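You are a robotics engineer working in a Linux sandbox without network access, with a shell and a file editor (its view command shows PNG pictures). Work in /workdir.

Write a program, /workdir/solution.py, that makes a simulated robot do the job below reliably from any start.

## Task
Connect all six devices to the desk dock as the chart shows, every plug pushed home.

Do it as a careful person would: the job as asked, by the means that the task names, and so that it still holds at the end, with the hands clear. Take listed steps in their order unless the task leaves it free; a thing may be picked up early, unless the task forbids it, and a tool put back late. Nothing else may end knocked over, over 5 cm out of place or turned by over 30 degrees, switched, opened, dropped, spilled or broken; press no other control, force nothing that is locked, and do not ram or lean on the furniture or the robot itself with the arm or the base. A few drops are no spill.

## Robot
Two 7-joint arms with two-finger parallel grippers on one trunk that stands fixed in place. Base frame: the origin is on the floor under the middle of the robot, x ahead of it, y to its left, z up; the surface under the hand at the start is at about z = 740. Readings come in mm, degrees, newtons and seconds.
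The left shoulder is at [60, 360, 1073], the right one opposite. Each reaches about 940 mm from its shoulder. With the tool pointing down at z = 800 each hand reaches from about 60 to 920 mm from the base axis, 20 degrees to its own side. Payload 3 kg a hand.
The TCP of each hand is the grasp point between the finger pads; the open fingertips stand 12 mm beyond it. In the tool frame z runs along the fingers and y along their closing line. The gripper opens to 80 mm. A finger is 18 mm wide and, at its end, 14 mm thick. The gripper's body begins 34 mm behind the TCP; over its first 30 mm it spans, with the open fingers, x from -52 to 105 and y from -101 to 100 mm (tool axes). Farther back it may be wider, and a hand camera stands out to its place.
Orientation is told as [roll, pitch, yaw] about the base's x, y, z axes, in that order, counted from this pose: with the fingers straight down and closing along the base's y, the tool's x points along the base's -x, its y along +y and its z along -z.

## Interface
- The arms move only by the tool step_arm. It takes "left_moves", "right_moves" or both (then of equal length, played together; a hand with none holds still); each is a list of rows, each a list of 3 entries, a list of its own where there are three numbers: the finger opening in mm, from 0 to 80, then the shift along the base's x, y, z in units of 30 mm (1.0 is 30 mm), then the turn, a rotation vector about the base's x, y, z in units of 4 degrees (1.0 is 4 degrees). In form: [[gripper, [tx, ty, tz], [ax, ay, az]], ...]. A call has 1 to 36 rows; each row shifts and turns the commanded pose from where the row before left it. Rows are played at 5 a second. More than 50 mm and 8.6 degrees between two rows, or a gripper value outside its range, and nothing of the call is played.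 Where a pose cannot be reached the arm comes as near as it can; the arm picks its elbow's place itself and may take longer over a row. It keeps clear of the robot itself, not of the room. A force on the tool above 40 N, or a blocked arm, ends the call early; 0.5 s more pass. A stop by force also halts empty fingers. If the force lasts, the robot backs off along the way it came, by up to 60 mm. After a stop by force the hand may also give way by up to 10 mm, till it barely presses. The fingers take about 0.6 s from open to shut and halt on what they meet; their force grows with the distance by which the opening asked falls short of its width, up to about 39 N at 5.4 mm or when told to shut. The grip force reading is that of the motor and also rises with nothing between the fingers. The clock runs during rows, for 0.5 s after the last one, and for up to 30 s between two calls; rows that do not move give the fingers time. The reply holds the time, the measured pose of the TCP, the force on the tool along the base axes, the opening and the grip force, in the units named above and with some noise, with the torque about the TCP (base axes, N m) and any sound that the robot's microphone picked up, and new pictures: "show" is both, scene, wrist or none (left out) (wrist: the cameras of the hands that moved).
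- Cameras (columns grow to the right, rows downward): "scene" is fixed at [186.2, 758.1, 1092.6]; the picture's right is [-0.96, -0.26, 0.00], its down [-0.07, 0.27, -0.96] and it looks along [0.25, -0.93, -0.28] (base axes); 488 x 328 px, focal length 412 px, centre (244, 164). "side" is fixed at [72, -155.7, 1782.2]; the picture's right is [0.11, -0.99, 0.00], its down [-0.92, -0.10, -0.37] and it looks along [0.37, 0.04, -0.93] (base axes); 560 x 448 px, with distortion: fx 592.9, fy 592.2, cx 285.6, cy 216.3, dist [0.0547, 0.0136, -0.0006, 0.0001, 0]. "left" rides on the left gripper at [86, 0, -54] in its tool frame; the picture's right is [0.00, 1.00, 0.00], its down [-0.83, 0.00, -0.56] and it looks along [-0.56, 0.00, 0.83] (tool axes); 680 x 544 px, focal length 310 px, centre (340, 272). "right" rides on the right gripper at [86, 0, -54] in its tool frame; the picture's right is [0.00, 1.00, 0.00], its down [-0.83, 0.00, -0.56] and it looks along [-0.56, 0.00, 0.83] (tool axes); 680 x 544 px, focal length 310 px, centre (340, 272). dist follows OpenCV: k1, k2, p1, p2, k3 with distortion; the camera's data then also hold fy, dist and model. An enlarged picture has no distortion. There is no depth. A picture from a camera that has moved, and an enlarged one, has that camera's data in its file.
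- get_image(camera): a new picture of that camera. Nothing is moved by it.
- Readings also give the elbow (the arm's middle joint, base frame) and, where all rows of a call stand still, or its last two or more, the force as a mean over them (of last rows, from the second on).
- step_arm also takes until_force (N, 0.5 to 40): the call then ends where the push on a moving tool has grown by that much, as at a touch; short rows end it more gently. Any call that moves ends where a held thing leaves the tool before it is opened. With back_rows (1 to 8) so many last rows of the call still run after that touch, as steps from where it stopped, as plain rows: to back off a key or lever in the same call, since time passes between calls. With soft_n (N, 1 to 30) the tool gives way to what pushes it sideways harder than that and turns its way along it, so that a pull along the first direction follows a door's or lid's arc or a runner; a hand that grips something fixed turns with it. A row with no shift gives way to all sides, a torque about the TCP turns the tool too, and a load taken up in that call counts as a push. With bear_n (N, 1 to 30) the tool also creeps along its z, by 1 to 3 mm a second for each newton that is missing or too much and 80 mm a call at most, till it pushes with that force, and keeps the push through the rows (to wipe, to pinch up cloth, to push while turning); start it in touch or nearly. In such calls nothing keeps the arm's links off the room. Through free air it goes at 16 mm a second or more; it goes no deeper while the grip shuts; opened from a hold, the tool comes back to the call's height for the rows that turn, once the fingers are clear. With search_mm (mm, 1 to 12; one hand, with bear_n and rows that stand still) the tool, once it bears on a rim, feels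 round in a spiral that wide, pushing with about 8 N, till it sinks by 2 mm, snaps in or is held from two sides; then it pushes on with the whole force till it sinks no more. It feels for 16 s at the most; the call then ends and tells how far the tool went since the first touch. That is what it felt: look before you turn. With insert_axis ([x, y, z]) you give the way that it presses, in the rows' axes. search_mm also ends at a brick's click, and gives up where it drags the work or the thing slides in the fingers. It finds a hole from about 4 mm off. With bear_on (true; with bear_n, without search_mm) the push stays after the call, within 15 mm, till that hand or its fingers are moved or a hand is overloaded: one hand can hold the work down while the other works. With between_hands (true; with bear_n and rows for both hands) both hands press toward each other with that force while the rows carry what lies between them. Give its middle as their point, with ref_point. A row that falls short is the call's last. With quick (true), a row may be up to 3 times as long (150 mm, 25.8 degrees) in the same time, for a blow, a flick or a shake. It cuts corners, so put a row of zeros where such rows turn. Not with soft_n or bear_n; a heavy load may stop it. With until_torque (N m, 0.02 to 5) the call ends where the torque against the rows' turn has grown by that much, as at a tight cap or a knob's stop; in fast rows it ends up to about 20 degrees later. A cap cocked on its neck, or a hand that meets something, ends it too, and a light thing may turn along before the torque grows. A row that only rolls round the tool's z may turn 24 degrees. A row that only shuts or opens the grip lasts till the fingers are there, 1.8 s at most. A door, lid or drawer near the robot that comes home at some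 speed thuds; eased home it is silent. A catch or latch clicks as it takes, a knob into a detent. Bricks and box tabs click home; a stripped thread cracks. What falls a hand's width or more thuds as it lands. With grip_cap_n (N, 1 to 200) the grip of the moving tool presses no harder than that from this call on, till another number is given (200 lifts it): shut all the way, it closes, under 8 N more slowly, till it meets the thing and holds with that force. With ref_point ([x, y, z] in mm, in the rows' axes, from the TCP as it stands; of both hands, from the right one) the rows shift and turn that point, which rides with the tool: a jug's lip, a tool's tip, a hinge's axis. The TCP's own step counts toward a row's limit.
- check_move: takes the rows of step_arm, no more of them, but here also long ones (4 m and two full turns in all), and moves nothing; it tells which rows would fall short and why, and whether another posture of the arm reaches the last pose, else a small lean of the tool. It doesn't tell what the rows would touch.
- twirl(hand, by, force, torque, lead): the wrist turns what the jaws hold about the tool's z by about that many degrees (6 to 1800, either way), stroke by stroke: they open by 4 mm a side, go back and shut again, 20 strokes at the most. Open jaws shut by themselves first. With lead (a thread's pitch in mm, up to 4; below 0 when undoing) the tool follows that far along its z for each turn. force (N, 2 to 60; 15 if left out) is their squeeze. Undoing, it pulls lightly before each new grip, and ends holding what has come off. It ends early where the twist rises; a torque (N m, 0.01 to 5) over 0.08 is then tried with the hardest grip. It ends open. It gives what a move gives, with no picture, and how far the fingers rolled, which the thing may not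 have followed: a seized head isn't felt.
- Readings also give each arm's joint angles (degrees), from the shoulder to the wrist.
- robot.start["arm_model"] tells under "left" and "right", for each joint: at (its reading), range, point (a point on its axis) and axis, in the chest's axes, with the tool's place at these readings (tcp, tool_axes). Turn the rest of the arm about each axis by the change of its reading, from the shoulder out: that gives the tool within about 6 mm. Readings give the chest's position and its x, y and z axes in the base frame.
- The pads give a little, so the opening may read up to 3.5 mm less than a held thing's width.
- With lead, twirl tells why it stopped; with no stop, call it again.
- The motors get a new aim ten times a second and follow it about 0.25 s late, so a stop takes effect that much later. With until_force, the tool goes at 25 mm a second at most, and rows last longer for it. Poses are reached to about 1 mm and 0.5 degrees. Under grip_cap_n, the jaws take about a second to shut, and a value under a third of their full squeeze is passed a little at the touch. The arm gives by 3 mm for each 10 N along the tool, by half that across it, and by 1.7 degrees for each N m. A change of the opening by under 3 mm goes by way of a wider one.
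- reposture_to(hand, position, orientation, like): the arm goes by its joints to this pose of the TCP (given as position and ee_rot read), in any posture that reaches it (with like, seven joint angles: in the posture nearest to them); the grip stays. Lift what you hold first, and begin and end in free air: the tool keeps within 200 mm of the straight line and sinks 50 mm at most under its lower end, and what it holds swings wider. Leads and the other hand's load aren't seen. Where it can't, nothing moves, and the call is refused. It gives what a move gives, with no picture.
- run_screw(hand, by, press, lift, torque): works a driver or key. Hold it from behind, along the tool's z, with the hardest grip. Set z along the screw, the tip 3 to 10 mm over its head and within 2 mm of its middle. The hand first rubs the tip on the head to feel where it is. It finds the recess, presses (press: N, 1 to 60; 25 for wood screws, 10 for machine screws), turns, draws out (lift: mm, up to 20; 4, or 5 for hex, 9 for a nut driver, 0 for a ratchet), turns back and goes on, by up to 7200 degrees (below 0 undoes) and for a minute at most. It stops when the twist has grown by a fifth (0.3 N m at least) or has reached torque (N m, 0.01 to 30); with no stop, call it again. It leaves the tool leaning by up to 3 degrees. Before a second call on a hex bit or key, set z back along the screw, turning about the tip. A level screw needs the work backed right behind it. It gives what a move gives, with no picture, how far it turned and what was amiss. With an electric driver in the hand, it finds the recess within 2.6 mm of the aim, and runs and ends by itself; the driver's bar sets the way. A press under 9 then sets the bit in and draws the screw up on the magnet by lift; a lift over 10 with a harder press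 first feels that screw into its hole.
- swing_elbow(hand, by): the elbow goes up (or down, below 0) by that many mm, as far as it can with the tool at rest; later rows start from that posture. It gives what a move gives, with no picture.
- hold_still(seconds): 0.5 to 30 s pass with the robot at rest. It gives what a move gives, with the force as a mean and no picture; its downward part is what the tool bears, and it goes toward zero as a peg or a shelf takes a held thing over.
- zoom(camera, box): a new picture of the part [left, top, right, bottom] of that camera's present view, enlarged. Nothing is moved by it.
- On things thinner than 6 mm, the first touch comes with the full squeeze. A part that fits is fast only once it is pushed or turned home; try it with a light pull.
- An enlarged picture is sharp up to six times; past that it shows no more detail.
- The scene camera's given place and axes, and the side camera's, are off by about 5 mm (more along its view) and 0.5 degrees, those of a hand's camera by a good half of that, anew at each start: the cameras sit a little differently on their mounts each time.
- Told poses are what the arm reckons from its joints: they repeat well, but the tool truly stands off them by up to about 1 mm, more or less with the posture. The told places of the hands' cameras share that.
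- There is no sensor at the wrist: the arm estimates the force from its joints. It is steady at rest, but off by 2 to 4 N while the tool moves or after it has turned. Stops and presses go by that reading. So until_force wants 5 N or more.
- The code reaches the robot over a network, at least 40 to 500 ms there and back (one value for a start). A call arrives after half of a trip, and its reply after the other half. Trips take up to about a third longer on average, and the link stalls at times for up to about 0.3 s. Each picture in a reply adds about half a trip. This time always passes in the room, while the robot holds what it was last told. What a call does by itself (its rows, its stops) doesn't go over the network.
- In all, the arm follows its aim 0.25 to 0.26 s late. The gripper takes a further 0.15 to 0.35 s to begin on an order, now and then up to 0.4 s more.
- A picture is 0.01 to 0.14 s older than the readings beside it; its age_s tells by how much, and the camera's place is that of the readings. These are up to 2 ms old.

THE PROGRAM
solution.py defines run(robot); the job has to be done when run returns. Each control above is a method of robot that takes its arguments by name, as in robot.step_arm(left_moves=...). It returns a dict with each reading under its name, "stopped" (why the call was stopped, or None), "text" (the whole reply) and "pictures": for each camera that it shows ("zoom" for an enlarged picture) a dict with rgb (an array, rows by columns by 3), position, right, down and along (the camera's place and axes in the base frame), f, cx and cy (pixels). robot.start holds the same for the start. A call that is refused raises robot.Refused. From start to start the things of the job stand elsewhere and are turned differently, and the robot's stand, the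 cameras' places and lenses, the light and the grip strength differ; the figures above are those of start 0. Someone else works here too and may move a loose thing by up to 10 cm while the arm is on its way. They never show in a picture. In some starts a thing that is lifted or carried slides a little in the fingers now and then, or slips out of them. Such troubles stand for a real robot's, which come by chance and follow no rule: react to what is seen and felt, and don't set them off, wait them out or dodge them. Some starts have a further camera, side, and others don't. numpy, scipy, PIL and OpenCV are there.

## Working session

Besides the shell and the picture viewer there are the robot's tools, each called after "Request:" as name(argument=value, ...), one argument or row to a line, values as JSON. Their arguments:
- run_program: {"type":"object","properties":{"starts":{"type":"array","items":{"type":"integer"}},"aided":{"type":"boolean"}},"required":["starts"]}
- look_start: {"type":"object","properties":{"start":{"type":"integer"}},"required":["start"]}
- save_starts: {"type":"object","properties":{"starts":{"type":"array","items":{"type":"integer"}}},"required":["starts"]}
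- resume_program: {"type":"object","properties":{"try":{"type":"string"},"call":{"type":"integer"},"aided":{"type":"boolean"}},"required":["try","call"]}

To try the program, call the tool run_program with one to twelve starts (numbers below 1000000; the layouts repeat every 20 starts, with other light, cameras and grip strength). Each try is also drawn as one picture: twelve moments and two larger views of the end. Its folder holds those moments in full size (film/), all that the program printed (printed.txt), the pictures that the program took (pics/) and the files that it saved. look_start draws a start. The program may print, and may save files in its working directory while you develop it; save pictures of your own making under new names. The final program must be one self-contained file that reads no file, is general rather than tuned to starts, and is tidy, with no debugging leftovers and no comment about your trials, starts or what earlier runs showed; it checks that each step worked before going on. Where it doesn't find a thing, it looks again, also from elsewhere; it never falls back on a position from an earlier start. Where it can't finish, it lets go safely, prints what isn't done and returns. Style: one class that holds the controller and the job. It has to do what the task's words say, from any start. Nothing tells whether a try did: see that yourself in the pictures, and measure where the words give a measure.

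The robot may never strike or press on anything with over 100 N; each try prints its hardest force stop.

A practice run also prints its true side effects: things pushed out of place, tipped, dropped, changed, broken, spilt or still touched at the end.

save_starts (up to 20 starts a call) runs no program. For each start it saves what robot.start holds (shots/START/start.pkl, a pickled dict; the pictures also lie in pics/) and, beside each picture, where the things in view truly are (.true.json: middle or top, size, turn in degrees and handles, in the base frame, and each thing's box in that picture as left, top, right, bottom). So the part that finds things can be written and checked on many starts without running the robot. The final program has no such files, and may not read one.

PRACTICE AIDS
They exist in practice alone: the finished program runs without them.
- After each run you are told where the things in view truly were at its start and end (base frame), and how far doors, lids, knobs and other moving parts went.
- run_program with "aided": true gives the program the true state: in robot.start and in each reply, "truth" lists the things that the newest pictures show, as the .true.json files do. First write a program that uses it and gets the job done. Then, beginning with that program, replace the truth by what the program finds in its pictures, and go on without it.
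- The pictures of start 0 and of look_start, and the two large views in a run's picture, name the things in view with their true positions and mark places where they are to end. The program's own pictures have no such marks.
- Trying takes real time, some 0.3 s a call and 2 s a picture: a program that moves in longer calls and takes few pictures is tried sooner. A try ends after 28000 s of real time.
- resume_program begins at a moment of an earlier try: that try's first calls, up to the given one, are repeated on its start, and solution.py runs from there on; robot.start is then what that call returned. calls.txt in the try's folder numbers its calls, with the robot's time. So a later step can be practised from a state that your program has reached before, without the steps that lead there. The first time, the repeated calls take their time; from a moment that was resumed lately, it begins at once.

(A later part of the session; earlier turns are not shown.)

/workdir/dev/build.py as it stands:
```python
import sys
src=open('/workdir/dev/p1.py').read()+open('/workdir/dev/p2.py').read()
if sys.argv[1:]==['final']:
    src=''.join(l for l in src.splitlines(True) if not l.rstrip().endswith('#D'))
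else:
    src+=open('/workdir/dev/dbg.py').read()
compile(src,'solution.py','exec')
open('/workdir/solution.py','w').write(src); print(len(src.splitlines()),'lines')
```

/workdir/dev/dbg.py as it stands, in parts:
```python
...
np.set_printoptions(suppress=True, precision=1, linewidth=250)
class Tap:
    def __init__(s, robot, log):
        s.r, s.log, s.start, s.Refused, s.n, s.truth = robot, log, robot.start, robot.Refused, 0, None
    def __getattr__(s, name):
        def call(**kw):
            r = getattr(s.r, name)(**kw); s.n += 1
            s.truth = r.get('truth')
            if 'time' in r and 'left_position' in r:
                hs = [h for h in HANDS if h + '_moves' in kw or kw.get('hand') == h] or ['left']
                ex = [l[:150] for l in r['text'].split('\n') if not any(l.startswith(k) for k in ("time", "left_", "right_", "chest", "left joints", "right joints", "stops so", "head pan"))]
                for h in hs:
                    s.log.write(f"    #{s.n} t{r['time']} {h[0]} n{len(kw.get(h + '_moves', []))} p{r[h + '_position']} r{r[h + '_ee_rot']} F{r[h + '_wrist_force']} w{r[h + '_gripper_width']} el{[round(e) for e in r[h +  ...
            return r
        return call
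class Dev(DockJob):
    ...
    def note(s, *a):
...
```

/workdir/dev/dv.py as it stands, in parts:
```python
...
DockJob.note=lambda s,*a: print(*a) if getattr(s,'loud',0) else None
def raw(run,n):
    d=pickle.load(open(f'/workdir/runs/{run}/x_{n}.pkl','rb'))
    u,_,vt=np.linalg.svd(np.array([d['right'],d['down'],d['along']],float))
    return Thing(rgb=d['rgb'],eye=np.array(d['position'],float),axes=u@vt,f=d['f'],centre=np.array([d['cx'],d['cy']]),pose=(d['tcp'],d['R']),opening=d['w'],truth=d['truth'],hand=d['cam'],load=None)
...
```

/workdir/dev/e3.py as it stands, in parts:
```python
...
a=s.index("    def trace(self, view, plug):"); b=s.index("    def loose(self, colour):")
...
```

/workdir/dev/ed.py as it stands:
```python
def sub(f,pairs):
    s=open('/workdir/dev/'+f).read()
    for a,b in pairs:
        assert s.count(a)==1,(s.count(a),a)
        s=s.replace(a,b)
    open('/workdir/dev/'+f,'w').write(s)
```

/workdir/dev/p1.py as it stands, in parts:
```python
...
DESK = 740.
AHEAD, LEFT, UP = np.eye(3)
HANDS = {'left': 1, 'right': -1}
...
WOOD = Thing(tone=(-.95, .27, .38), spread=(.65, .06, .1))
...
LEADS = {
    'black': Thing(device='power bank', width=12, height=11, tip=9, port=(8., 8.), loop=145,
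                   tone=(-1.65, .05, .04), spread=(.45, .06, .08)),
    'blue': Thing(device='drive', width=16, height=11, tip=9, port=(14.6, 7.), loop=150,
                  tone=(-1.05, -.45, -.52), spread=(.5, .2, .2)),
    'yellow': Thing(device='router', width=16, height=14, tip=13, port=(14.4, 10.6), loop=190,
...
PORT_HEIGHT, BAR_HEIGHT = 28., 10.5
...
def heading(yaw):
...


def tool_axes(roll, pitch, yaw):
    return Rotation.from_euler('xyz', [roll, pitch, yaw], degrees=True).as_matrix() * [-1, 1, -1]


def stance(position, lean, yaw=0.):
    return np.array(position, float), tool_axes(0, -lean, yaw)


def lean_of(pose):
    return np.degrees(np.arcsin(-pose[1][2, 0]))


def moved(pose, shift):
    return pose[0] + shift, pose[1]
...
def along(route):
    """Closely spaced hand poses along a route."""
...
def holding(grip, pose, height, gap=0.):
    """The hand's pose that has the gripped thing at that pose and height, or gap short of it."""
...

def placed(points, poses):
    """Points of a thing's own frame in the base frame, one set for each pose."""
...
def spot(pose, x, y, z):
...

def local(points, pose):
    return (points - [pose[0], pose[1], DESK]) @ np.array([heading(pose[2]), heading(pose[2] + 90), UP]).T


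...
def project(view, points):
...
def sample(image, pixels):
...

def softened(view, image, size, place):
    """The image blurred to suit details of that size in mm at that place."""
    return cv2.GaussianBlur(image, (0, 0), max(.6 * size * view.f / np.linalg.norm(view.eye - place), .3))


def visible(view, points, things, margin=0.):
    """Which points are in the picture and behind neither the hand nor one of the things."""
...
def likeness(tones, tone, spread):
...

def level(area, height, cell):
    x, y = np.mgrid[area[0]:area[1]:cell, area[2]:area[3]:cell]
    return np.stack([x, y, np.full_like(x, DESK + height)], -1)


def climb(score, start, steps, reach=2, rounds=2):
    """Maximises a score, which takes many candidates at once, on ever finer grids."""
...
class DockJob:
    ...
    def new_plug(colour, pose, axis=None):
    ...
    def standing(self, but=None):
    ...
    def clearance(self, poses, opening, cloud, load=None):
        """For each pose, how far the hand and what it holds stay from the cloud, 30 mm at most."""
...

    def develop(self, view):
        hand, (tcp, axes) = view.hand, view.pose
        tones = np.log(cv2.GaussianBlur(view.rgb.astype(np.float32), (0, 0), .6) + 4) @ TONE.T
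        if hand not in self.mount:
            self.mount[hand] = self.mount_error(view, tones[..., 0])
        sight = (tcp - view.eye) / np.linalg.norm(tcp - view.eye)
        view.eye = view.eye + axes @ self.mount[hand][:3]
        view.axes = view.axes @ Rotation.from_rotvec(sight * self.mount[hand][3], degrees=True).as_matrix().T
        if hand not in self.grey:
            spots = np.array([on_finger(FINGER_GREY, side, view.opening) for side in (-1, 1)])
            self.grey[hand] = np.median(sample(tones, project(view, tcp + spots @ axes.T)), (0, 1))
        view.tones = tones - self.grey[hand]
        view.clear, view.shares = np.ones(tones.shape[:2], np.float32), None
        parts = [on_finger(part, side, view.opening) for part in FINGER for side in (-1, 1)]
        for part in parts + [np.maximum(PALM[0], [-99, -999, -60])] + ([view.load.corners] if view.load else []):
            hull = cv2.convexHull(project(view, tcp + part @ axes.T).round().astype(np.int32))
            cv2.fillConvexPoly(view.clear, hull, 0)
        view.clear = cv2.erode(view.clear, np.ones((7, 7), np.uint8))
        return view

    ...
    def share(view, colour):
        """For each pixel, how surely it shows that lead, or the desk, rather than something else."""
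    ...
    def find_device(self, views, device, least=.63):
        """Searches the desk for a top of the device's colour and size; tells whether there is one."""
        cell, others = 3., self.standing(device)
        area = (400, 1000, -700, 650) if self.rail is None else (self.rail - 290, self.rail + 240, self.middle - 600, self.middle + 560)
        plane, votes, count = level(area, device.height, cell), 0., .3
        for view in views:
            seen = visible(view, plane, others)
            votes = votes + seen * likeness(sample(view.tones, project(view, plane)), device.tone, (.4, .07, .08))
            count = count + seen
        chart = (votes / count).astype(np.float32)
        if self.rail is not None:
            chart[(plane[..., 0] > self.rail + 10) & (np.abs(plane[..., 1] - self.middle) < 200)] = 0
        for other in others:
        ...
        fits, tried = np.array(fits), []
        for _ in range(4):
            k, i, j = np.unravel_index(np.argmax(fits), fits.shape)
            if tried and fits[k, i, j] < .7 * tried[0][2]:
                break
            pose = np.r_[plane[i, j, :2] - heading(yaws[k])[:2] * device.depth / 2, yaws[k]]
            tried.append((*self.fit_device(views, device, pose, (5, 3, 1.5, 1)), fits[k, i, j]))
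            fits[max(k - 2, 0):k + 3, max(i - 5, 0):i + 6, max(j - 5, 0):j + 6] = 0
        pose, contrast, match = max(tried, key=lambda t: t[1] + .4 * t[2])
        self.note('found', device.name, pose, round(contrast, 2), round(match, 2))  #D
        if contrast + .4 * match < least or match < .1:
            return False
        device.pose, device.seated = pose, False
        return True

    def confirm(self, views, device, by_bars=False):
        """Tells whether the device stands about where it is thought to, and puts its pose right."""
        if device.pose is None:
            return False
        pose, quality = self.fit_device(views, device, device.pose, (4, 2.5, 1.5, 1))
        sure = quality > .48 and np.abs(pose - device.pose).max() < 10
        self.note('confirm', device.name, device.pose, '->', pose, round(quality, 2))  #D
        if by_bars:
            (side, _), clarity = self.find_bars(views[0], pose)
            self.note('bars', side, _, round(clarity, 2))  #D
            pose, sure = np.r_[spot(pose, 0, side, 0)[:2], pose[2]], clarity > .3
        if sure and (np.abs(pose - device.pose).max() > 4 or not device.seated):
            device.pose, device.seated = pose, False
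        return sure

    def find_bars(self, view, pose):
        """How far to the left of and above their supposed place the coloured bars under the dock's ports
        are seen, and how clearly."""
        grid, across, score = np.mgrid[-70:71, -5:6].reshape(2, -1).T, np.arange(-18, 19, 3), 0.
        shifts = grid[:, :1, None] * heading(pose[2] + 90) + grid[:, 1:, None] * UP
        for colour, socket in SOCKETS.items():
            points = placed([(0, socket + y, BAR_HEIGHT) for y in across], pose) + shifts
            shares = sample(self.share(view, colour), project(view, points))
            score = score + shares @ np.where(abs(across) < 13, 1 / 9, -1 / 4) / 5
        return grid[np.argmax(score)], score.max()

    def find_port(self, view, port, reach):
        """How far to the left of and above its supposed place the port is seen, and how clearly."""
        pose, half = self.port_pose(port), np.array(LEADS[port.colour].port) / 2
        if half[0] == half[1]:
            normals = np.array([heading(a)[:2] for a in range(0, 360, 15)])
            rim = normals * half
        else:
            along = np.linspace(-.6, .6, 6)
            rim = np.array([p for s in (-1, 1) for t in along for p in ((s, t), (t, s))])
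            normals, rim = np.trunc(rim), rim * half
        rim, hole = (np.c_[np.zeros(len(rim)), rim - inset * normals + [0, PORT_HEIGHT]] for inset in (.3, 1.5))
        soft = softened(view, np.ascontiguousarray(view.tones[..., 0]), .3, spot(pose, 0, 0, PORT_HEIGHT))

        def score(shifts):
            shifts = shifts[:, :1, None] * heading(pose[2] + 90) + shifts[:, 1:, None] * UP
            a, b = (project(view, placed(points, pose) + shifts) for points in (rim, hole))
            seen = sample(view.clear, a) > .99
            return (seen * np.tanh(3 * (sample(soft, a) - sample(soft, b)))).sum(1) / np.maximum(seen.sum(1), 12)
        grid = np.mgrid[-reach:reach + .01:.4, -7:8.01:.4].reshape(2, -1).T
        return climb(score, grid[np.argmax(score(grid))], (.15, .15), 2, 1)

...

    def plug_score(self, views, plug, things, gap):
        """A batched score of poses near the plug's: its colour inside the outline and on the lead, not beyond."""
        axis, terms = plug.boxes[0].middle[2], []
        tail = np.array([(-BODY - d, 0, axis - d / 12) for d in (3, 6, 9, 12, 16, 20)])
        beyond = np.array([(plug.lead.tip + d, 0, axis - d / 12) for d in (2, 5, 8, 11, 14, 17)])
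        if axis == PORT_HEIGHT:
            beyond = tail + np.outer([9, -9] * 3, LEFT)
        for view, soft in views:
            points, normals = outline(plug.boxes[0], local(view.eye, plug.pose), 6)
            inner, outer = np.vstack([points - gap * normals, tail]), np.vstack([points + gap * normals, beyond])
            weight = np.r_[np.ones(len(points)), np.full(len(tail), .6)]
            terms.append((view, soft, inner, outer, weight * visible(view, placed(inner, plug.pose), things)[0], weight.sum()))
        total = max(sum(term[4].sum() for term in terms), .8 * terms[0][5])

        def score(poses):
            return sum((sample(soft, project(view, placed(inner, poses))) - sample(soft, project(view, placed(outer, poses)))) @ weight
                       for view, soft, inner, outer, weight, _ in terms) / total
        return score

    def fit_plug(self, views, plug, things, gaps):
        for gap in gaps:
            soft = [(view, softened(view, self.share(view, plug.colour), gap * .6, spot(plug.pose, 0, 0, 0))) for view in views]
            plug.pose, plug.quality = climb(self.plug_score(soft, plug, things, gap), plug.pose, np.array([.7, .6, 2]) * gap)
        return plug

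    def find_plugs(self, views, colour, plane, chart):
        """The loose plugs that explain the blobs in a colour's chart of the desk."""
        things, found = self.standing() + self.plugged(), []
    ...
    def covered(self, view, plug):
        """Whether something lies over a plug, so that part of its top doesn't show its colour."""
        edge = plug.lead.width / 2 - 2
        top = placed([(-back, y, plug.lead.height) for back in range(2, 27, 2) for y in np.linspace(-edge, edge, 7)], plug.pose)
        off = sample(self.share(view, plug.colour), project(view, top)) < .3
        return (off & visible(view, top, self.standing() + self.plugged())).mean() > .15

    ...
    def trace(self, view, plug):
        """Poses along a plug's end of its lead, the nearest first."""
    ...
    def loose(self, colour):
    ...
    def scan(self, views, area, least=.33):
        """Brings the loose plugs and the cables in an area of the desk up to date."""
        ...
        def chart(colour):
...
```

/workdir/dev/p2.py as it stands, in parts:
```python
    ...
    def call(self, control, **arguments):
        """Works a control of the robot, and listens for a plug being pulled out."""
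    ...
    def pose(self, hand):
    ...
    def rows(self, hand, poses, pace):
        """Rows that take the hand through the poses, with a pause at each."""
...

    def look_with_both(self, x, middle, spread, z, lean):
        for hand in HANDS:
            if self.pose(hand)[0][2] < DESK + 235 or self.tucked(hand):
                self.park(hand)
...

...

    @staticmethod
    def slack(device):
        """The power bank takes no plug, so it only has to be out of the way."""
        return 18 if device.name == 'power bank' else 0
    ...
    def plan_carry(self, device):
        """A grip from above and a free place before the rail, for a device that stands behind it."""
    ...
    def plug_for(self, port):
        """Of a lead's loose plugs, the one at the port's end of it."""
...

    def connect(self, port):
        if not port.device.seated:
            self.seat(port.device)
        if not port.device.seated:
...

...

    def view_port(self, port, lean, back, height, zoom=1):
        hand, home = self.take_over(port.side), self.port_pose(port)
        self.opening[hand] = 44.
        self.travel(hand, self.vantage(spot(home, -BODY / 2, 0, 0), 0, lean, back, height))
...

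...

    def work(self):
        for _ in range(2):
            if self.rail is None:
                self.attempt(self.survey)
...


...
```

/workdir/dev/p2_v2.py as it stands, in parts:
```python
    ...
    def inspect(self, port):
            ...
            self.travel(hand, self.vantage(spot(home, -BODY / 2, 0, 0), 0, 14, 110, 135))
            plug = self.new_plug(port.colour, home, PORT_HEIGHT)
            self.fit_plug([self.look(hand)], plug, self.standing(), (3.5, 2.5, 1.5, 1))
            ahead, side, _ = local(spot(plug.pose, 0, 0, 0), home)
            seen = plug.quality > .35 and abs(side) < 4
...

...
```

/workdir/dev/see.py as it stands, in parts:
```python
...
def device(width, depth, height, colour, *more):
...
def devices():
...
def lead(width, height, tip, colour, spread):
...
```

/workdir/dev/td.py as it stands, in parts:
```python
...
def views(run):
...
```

```bash
cd /workdir; python dev/build.py final; awk 'length>120{print FILENAME":"FNR": "length": "$0}' solution.py; python -m pyflakes solution.py 2>&1 | head; python - <<'E'
import ast,re
src=open('/workdir/solution.py').read(); t=ast.parse(src)
names=[n.name for n in ast.walk(t) if isinstance(n,ast.FunctionDef)]+[x.id for n in t.body if isinstance(n,ast.Assign) for tt in n.targets for x in ast.walk(tt) if isinstance(x,ast.Name)]
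for n in names:
    if len(re.findall(r'\b'+n+r'\b',src))<2: print('unused',n)
for f in ast.walk(t):
    if isinstance(f,ast.FunctionDef):
        st={x.id for x in ast.walk(f) if isinstance(x,ast.Name) and isinstance(x.ctx,ast.Store)}|{a.arg for a in f.args.args}
        ld={x.id for x in ast.walk(f) if isinstance(x,ast.Name) and isinstance(x.ctx,ast.Load)}
        u=st-ld-{'_'}
        if u: print(f.name,u)
        if not ast.get_docstring(f): print('nodoc',f.name,end='; ')
E
```

```text
1381 lines
solution.py:380: 127:             odds = {name: likeness(view.tones, kind.tone, kind.spread) ** .5 for name, kind in {**LEADS, 'wood': WOOD}.items()}
solution.py:407: 126:                 steps = [sample(soft, project(view, placed(inner, poses))) - sample(soft, project(view, placed(outer, poses)))
solution.py:416: 136:         area = (400, 1000, -700, 650) if self.rail is None else (self.rail - 290, self.rail + 240, self.middle - 600, self.middle + 560)
solution.py:433: 135:             fits.append(cv2.filter2D(chart, -1, np.float32(inside / inside.sum() - ring / ring.sum()), borderType=cv2.BORDER_CONSTANT))
solution.py:506: 127:             terms.append((view, soft, inner, outer, weight * visible(view, placed(inner, plug.pose), things)[0], weight.sum()))
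solution.py:510: 135:             return sum((sample(soft, project(view, placed(inner, poses))) - sample(soft, project(view, placed(outer, poses)))) @ weight
solution.py:516: 128:             soft = [(view, softened(view, self.share(view, plug.colour), gap * .6, spot(plug.pose, 0, 0, 0))) for view in views]
solution.py:517: 125:             plug.pose, plug.quality = climb(self.plug_score(soft, plug, things, gap), plug.pose, np.array([.7, .6, 2]) * gap)
solution.py:554: 128:         top = placed([(-back, y, plug.lead.height) for back in range(2, 27, 2) for y in np.linspace(-edge, edge, 7)], plug.pose)
solution.py:574: 125:         other = next((end for end in plugs if end.colour == plug.colour and end is not plug), self.devices[plug.lead.device])
solution.py:595: 127:         weights = [visible(view, plane, things, 2.) * (100 / np.linalg.norm(plane - view.eye, axis=-1)) ** 6 for view in views]
solution.py:616: 122:         bare = np.all([visible(view, plane, plugs, 2.) | (weight < total / 2) for view, weight in zip(views, weights)], 0)
solution.py:692: 123:         routes = [[start, *[(np.r_[p[0] - back, p[1], max(p[2], DESK + height)], axes) for p, axes in (start, goal)], goal]
solution.py:697: 122:             route = [start] + [b for a, b in zip(route, route[1:]) if np.linalg.norm(b[0] - a[0]) > 0 or b[1] is not a[1]]
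solution.py:718: 124:         self.state = self.call('reposture_to', hand=hand, position=list(position), orientation=[0, 0, 0], like=list(joints))
solution.py:752: 123:         rows = {hand: self.rows(hand, [stance((x, middle + side * spread, z), lean)], 45.) for hand, side in HANDS.items()}
solution.py:770: 124:         for back, spread, lean, least in ((-10, 320, -10, .65), (120, 400, 0, .63), (40, 220, -10, .6), (200, 300, 0, .55)):
solution.py:904: 125:             grip = Thing(lean=lean, ahead=box.middle[0] - short * (box.half[0] > 25), above=box.middle[2] + box.half[2] - 21)
solution.py:909: 133:                 cost = (self.rail - place[0]) / 2 + abs(place[1] - device.pose[1]) / 8 + abs(lean - 12) + short ** 2 / 10 + 40 / room
solution.py:943: 121:         ground = np.array([place[0] - 45, self.rail, place[1] - device.width / 2 - 20, place[1] + device.width / 2 + 20])
solution.py:1022: 125:                     towed = Thing(colour=plug.colour, pose=plug.pose * [1, 1, .3] - min(1, 60 / apart) * way * heading(turn))
solution.py:1082: 126:             plug = self.plug_for(port) if port else min(self.loose(plug.colour), key=lambda p: np.abs(p.pose - old)[:2].sum())
solution.py:1135: 122:             if drawn[0][0] > 335 and self.clearance(along([start, drawn]), grip.width, cloud, self.load[hand]).min() > .5:
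solution.py:1168: 122:                 cost += 60 * max(6 - self.clearance([holding(grip, pose, plug.axis)], grip.width + 10, cloud, load)[0], 0)
solution.py:1284: 124:             plug = self.fit_plug([view], self.new_plug(port.colour, home, PORT_HEIGHT), self.standing(), (3.5, 2.5, 1.5, 1))
python3.13: No module named pyflakes
unused lean_of
unused run
unused __init__
nodoc heading; nodoc tool_axes; nodoc stance; nodoc lean_of; nodoc moved; nodoc spot; nodoc local; nodoc block; nodoc corners; nodoc project; nodoc sample; nodoc likeness; nodoc level; nodoc on_finger; nodoc run; nodoc __init__; nodoc new_device; nodoc new_plug; nodoc port_pose; nodoc standing; nodoc plugged; nodoc develop; plug_score {'self'}
nodoc fit_plug; nodoc loose; nodoc open_ports; nodoc pose; nodoc width; nodoc tucked; nodoc shift; nodoc set_fingers; nodoc park; nodoc look_with_both; nodoc desk_area; nodoc seek_plug; nodoc check_hold; nodoc in_the_way; nodoc connect; nodoc view_port; nodoc to_do; nodoc connect_all; nodoc work; nodoc score; nodoc score; nodoc chart; nodoc in_sight; nodoc room; nodoc crowding; nodoc aim; nodoc score; nodoc score; 
```

```bash
cd /workdir/dev; cat > t_same.py <<'E'
import sys
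from dv import *
out=[]
for run in ('032_160','032_165','032_171'):
    J,_=load(run,5); views=[load(run,n)[1] for n in range(6)]
    for d in J.devices.values():
        if d is not J.dock: J.find_device(views,d)
    J.scan(views,np.array([J.rail-360,J.rail,J.middle-590,J.middle+540]))
    out.append([d.pose.round(3).tolist() for d in J.devices.values()]+[(p.colour,p.pose.round(3).tolist(),round(float(p.quality),4),bool(J.covered(views[0],p)),len(J.trace(views[0],p))) for p in J.plugs]+[len(J.cables)])
    for d in J.devices.values():
        if d.pose[0]>J.rail: out.append(str(J.plan_carry(d)))
open(sys.argv[1],'w').write(repr(out))
E
python t_same.py /tmp/a.txt; python - <<'E'
from ed import sub
sub('p1.py',[
('''def lean_of(pose):
    return np.degrees(np.arcsin(-pose[1][2, 0]))


''',''),
('''def tool_axes(roll, pitch, yaw):
''','''def tool_axes(roll, pitch, yaw):
    """The rotation matrix of a hand, from the angles that the robot tells."""
'''),
('''def stance(position, lean, yaw=0.):
''','''def stance(position, lean, yaw=0.):
    """The pose of a hand that points down, leans and is turned by that much."""
'''),
('''def local(points, pose):
''','''def local(points, pose):
    """Points of the base frame in the frame of a thing at that pose."""
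'''),
('''def level(area, height, cell):
''','''def level(area, height, cell):
    """A grid of points over an area (x0, x1, y0, y1), at a height above the desk."""
'''),
('''def softened(view, image, size, place):
''','''def contrast(view, image, inner, outer, poses):
    """For a thing at each of the poses, by how much the image at its inner points exceeds that at the outer."""
    inside, outside = (sample(image, project(view, placed(points, poses))) for points in (inner, outer))
    return inside - outside


def softened(view, image, size, place):
'''),
('''    def develop(self, view):
''','''    def develop(self, view):
        """Corrects a picture's place and colours by the fingers in it, and masks the hand and what it holds."""
'''),
("""            odds = {name: likeness(view.tones, kind.tone, kind.spread) ** .5 for name, kind in {**LEADS, 'wood': WOOD}.items()}
""","""            kinds = {**LEADS, 'wood': WOOD}
            odds = {name: likeness(view.tones, kind.tone, kind.spread) ** .5 for name, kind in kinds.items()}
"""),
("""                steps = [sample(soft, project(view, placed(inner, poses))) - sample(soft, project(view, placed(outer, poses)))
                         for view, soft, inner, outer in seen]
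                return np.sqrt(np.linalg.norm(np.hstack(steps), axis=-1)).mean(1)
""","""                steps = np.hstack([contrast(*edges, poses) for edges in seen])
                return np.sqrt(np.linalg.norm(steps, axis=-1)).mean(1)
"""),
("""        cell, others = 3., self.standing(device)
        area = (400, 1000, -700, 650) if self.rail is None else (self.rail - 290, self.rail + 240, self.middle - 600, self.middle + 560)
""","""        cell, others, area = 3., self.standing(device), (400, 1000, -700, 650)
        if self.rail is not None:
            area = self.rail - 290, self.rail + 240, self.middle - 600, self.middle + 560
"""),
("""            fits.append(cv2.filter2D(chart, -1, np.float32(inside / inside.sum() - ring / ring.sum()), borderType=cv2.BORDER_CONSTANT))
""","""            kernel = np.float32(inside / inside.sum() - ring / ring.sum())
            fits.append(cv2.filter2D(chart, -1, kernel, borderType=cv2.BORDER_CONSTANT))
"""),
("""        pose, contrast, match = max(tried, key=lambda t: t[1] + .4 * t[2])
        self.note('found', device.name, pose, round(contrast, 2), round(match, 2))  #D
        if contrast + .4 * match < least or match < .1:
""","""        pose, quality, match = max(tried, key=lambda t: t[1] + .4 * t[2])
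        self.note('found', device.name, pose, round(quality, 2), round(match, 2))  #D
        if quality + .4 * match < least or match < .1:
"""),
("""            along = np.linspace(-.6, .6, 6)
            rim = np.array([p for s in (-1, 1) for t in along for p in ((s, t), (t, s))])
""","""            rim = np.array([p for s in (-1, 1) for t in np.linspace(-.6, .6, 6) for p in ((s, t), (t, s))])
"""),
("""    def plug_score(self, views, plug, things, gap):
""","""    @staticmethod
    def plug_score(views, plug, things, gap):
"""),
("""        axis, terms = plug.boxes[0].middle[2], []
""","""        axis, terms, whole = plug.axis, [], []
"""),
("""            terms.append((view, soft, inner, outer, weight * visible(view, placed(inner, plug.pose), things)[0], weight.sum()))
        total = max(sum(term[4].sum() for term in terms), .8 * terms[0][5])

        def score(poses):
            return sum((sample(soft, project(view, placed(inner, poses))) - sample(soft, project(view, placed(outer, poses)))) @ weight
                       for view, soft, inner, outer, weight, _ in terms) / total
""","""            terms.append(((view, soft, inner, outer), weight * visible(view, placed(inner, plug.pose), things)[0]))
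            whole.append(weight.sum())
        total = max(sum(weight.sum() for _, weight in terms), .8 * whole[0])

        def score(poses):
            return sum(contrast(*edges, poses) @ weight for edges, weight in terms) / total
"""),
("""    def fit_plug(self, views, plug, things, gaps):
        for gap in gaps:
            soft = [(view, softened(view, self.share(view, plug.colour), gap * .6, spot(plug.pose, 0, 0, 0))) for view in views]
            plug.pose, plug.quality = climb(self.plug_score(soft, plug, things, gap), plug.pose, np.array([.7, .6, 2]) * gap)
""","""    def fit_plug(self, views, plug, things, gaps):
        \"\"\"Moves the plug's outline onto its colour in the pictures.\"\"\"
        for gap in gaps:
            place = spot(plug.pose, 0, 0, 0)
            soft = [(view, softened(view, self.share(view, plug.colour), gap * .6, place)) for view in views]
            score = self.plug_score(soft, plug, things, gap)
            plug.pose, plug.quality = climb(score, plug.pose, np.array([.7, .6, 2]) * gap)
"""),
("""        edge = plug.lead.width / 2 - 2
        top = placed([(-back, y, plug.lead.height) for back in range(2, 27, 2) for y in np.linspace(-edge, edge, 7)], plug.pose)
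""","""        across = np.linspace(-1, 1, 7) * (plug.lead.width / 2 - 2)
        top = placed([(-back, y, plug.lead.height) for back in range(2, 27, 2) for y in across], plug.pose)
"""),
("""        other = next((end for end in plugs if end.colour == plug.colour and end is not plug), self.devices[plug.lead.device])
""","""        ends = [end for end in plugs if end.colour == plug.colour and end is not plug]
        other = ends[0] if ends else self.devices[plug.lead.device]
"""),
("""        weights = [visible(view, plane, things, 2.) * (100 / np.linalg.norm(plane - view.eye, axis=-1)) ** 6 for view in views]
""","""        weights = [visible(view, plane, things, 2.) * (100 / np.linalg.norm(plane - view.eye, axis=-1)) ** 6
                   for view in views]
"""),
("""        bare = np.all([visible(view, plane, plugs, 2.) | (weight < total / 2) for view, weight in zip(views, weights)], 0)
        self.cables = plane[(chart('wood') < .3) & (total > 0) & bare] - 1.5 * UP
""","""        bare = [visible(view, plane, plugs, 2.) | (weight < total / 2) for view, weight in zip(views, weights)]
        self.cables = plane[(chart('wood') < .3) & (total > 0) & np.all(bare, 0)] - 1.5 * UP
"""),
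("""            (side, _), clarity = self.find_bars(views[0], pose)
            self.note('bars', side, _, round(clarity, 2))  #D
""","""            side, clarity = self.find_bars(views[0], pose)
            self.note('bars', side, 0, round(clarity, 2))  #D
"""),
('''        """How far to the left of and above their supposed place the coloured bars under the dock's ports
        are seen, and how clearly."""
''','''        """How far to the left of their supposed place the coloured bars under the dock's ports are seen,
        and how clearly."""
'''),
("return grid[np.argmax(score)], score.max()","return grid[np.argmax(score), 0], score.max()"),
('''        """Tells whether the device stands about where it is thought to, and puts its pose right."""
''','''        """Tells whether the device stands about where it is thought to, and puts its pose right.
        The dock's coloured bars, where asked for, tell where its ports are."""
'''),
])
sub('p2.py',[
("""        routes = [[start, *[(np.r_[p[0] - back, p[1], max(p[2], DESK + height)], axes) for p, axes in (start, goal)], goal]
                  for height in ((0, 75, 110) if load else (0, 110, 160, 220, 270)) for back in (0, 25, 60, 120)]
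""","""        routes = []
        for height, back in itertools.product((0, 75, 110) if load else (0, 110, 160, 220, 270), (0, 25, 60, 120)):
            above = [(np.r_[p[0] - back, p[1], max(p[2], DESK + height)], axes) for p, axes in (start, goal)]
            routes.append([start, *above, goal])
"""),
("if np.linalg.norm(b[0] - a[0]) > 0 or b[1] is not a[1]]","if (b[0] != a[0]).any() or b[1] is not a[1]]"),
("""        self.state = self.call('reposture_to', hand=hand, position=list(position), orientation=[0, 0, 0], like=list(joints))
""","""        self.state = self.call('reposture_to', hand=hand, position=list(position), orientation=[0, 0, 0],
                               like=list(joints))
"""),
("""    def look_with_both(self, x, middle, spread, z, lean):
""","""    def look_with_both(self, x, middle, spread, z, lean):
        \"\"\"Pictures from both hands, held high over the desk and that far to either side of a middle.\"\"\"
"""),
("""        rows = {hand: self.rows(hand, [stance((x, middle + side * spread, z), lean)], 45.) for hand, side in HANDS.items()}
""","""        rows = {hand: self.rows(hand, [stance((x, middle + side * spread, z), lean)], 45.)
                for hand, side in HANDS.items()}
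"""),
("""        for back, spread, lean, least in ((-10, 320, -10, .65), (120, 400, 0, .63), (40, 220, -10, .6), (200, 300, 0, .55)):
""","""        looks = (-10, 320, -10, .65), (120, 400, 0, .63), (40, 220, -10, .6), (200, 300, 0, .55)
        for back, spread, lean, least in looks:
"""),
("""            grip = Thing(lean=lean, ahead=box.middle[0] - short * (box.half[0] > 25), above=box.middle[2] + box.half[2] - 21)
""","""            grip = Thing(lean=lean, ahead=box.middle[0] - short * (box.half[0] > 25),
                         above=box.middle[2] + box.half[2] - 21)
"""),
("""                cost = (self.rail - place[0]) / 2 + abs(place[1] - device.pose[1]) / 8 + abs(lean - 12) + short ** 2 / 10 + 40 / room
""","""                cost = (self.rail - place[0]) / 2 + abs(place[1] - device.pose[1]) / 8
                cost += abs(lean - 12) + short ** 2 / 10 + 40 / room
"""),
("""        ground = np.array([place[0] - 45, self.rail, place[1] - device.width / 2 - 20, place[1] + device.width / 2 + 20])
""","""        ground = np.r_[place[0] - 45, self.rail, place[1] + np.array([-1, 1]) * (device.width / 2 + 20)]
"""),
("""                    towed = Thing(colour=plug.colour, pose=plug.pose * [1, 1, .3] - min(1, 60 / apart) * way * heading(turn))
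""","""                    follows = min(1, 60 / apart) * way * heading(turn)
                    towed = Thing(colour=plug.colour, pose=plug.pose * [1, 1, .3] - follows)
"""),
("""            plug = self.plug_for(port) if port else min(self.loose(plug.colour), key=lambda p: np.abs(p.pose - old)[:2].sum())
""","""            nearest = min(self.loose(plug.colour), key=lambda other: np.abs(other.pose - old)[:2].sum())
            plug = self.plug_for(port) if port else nearest
"""),
("""            if drawn[0][0] > 335 and self.clearance(along([start, drawn]), grip.width, cloud, self.load[hand]).min() > .5:
""","""            room = self.clearance(along([start, drawn]), grip.width, cloud, self.load[hand]).min()
            if drawn[0][0] > 335 and room > .5:
"""),
("""                cost += 60 * max(6 - self.clearance([holding(grip, pose, plug.axis)], grip.width + 10, cloud, load)[0], 0)
""","""                room = self.clearance([holding(grip, pose, plug.axis)], grip.width + 10, cloud, load)[0]
                cost += 60 * max(6 - room, 0)
"""),
("""            plug = self.fit_plug([view], self.new_plug(port.colour, home, PORT_HEIGHT), self.standing(), (3.5, 2.5, 1.5, 1))
""","""            plug = self.new_plug(port.colour, home, PORT_HEIGHT)
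            self.fit_plug([view], plug, self.standing(), (3.5, 2.5, 1.5, 1))
"""),
("""    def view_port(self, port, lean, back, height, zoom=1):
""","""    def view_port(self, port, lean, back, height, zoom=1):
        \"\"\"A picture of the plug in a port, from that far behind and above it.\"\"\"
"""),
("""    def connect(self, port):
""","""    def connect(self, port):
        \"\"\"Puts the right plug into a port, after moving the plugs that its lead would come to lie on.\"\"\"
"""),
("""    def work(self):
""","""    def work(self):
        \"\"\"Connects and inspects until every plug is seen to be home, parks the hands and tells what is left.\"\"\"
"""),
])
s=open('dbg.py').read()
open('dbg.py','w').write(s.replace("class Tap:","def lean_of(pose): return np.degrees(np.arcsin(-pose[1][2, 0]))\nclass Tap:"))
s=open('dv.py').read()
open('dv.py','w').write(s.replace("def raw(","def lean_of(pose): return np.degrees(np.arcsin(-pose[1][2, 0]))\ndef raw("))
E
python t_same.py /tmp/b.txt; cmp /tmp/a.txt /tmp/b.txt && echo same; wc -c /tmp/b.txt; cd ..; python dev/build.py final; awk 'length>120{print FNR": "length": "$0}' solution.py; python dev/build.py
```

```text
same
2531 /tmp/b.txt
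1412 lines
1481 lines
```

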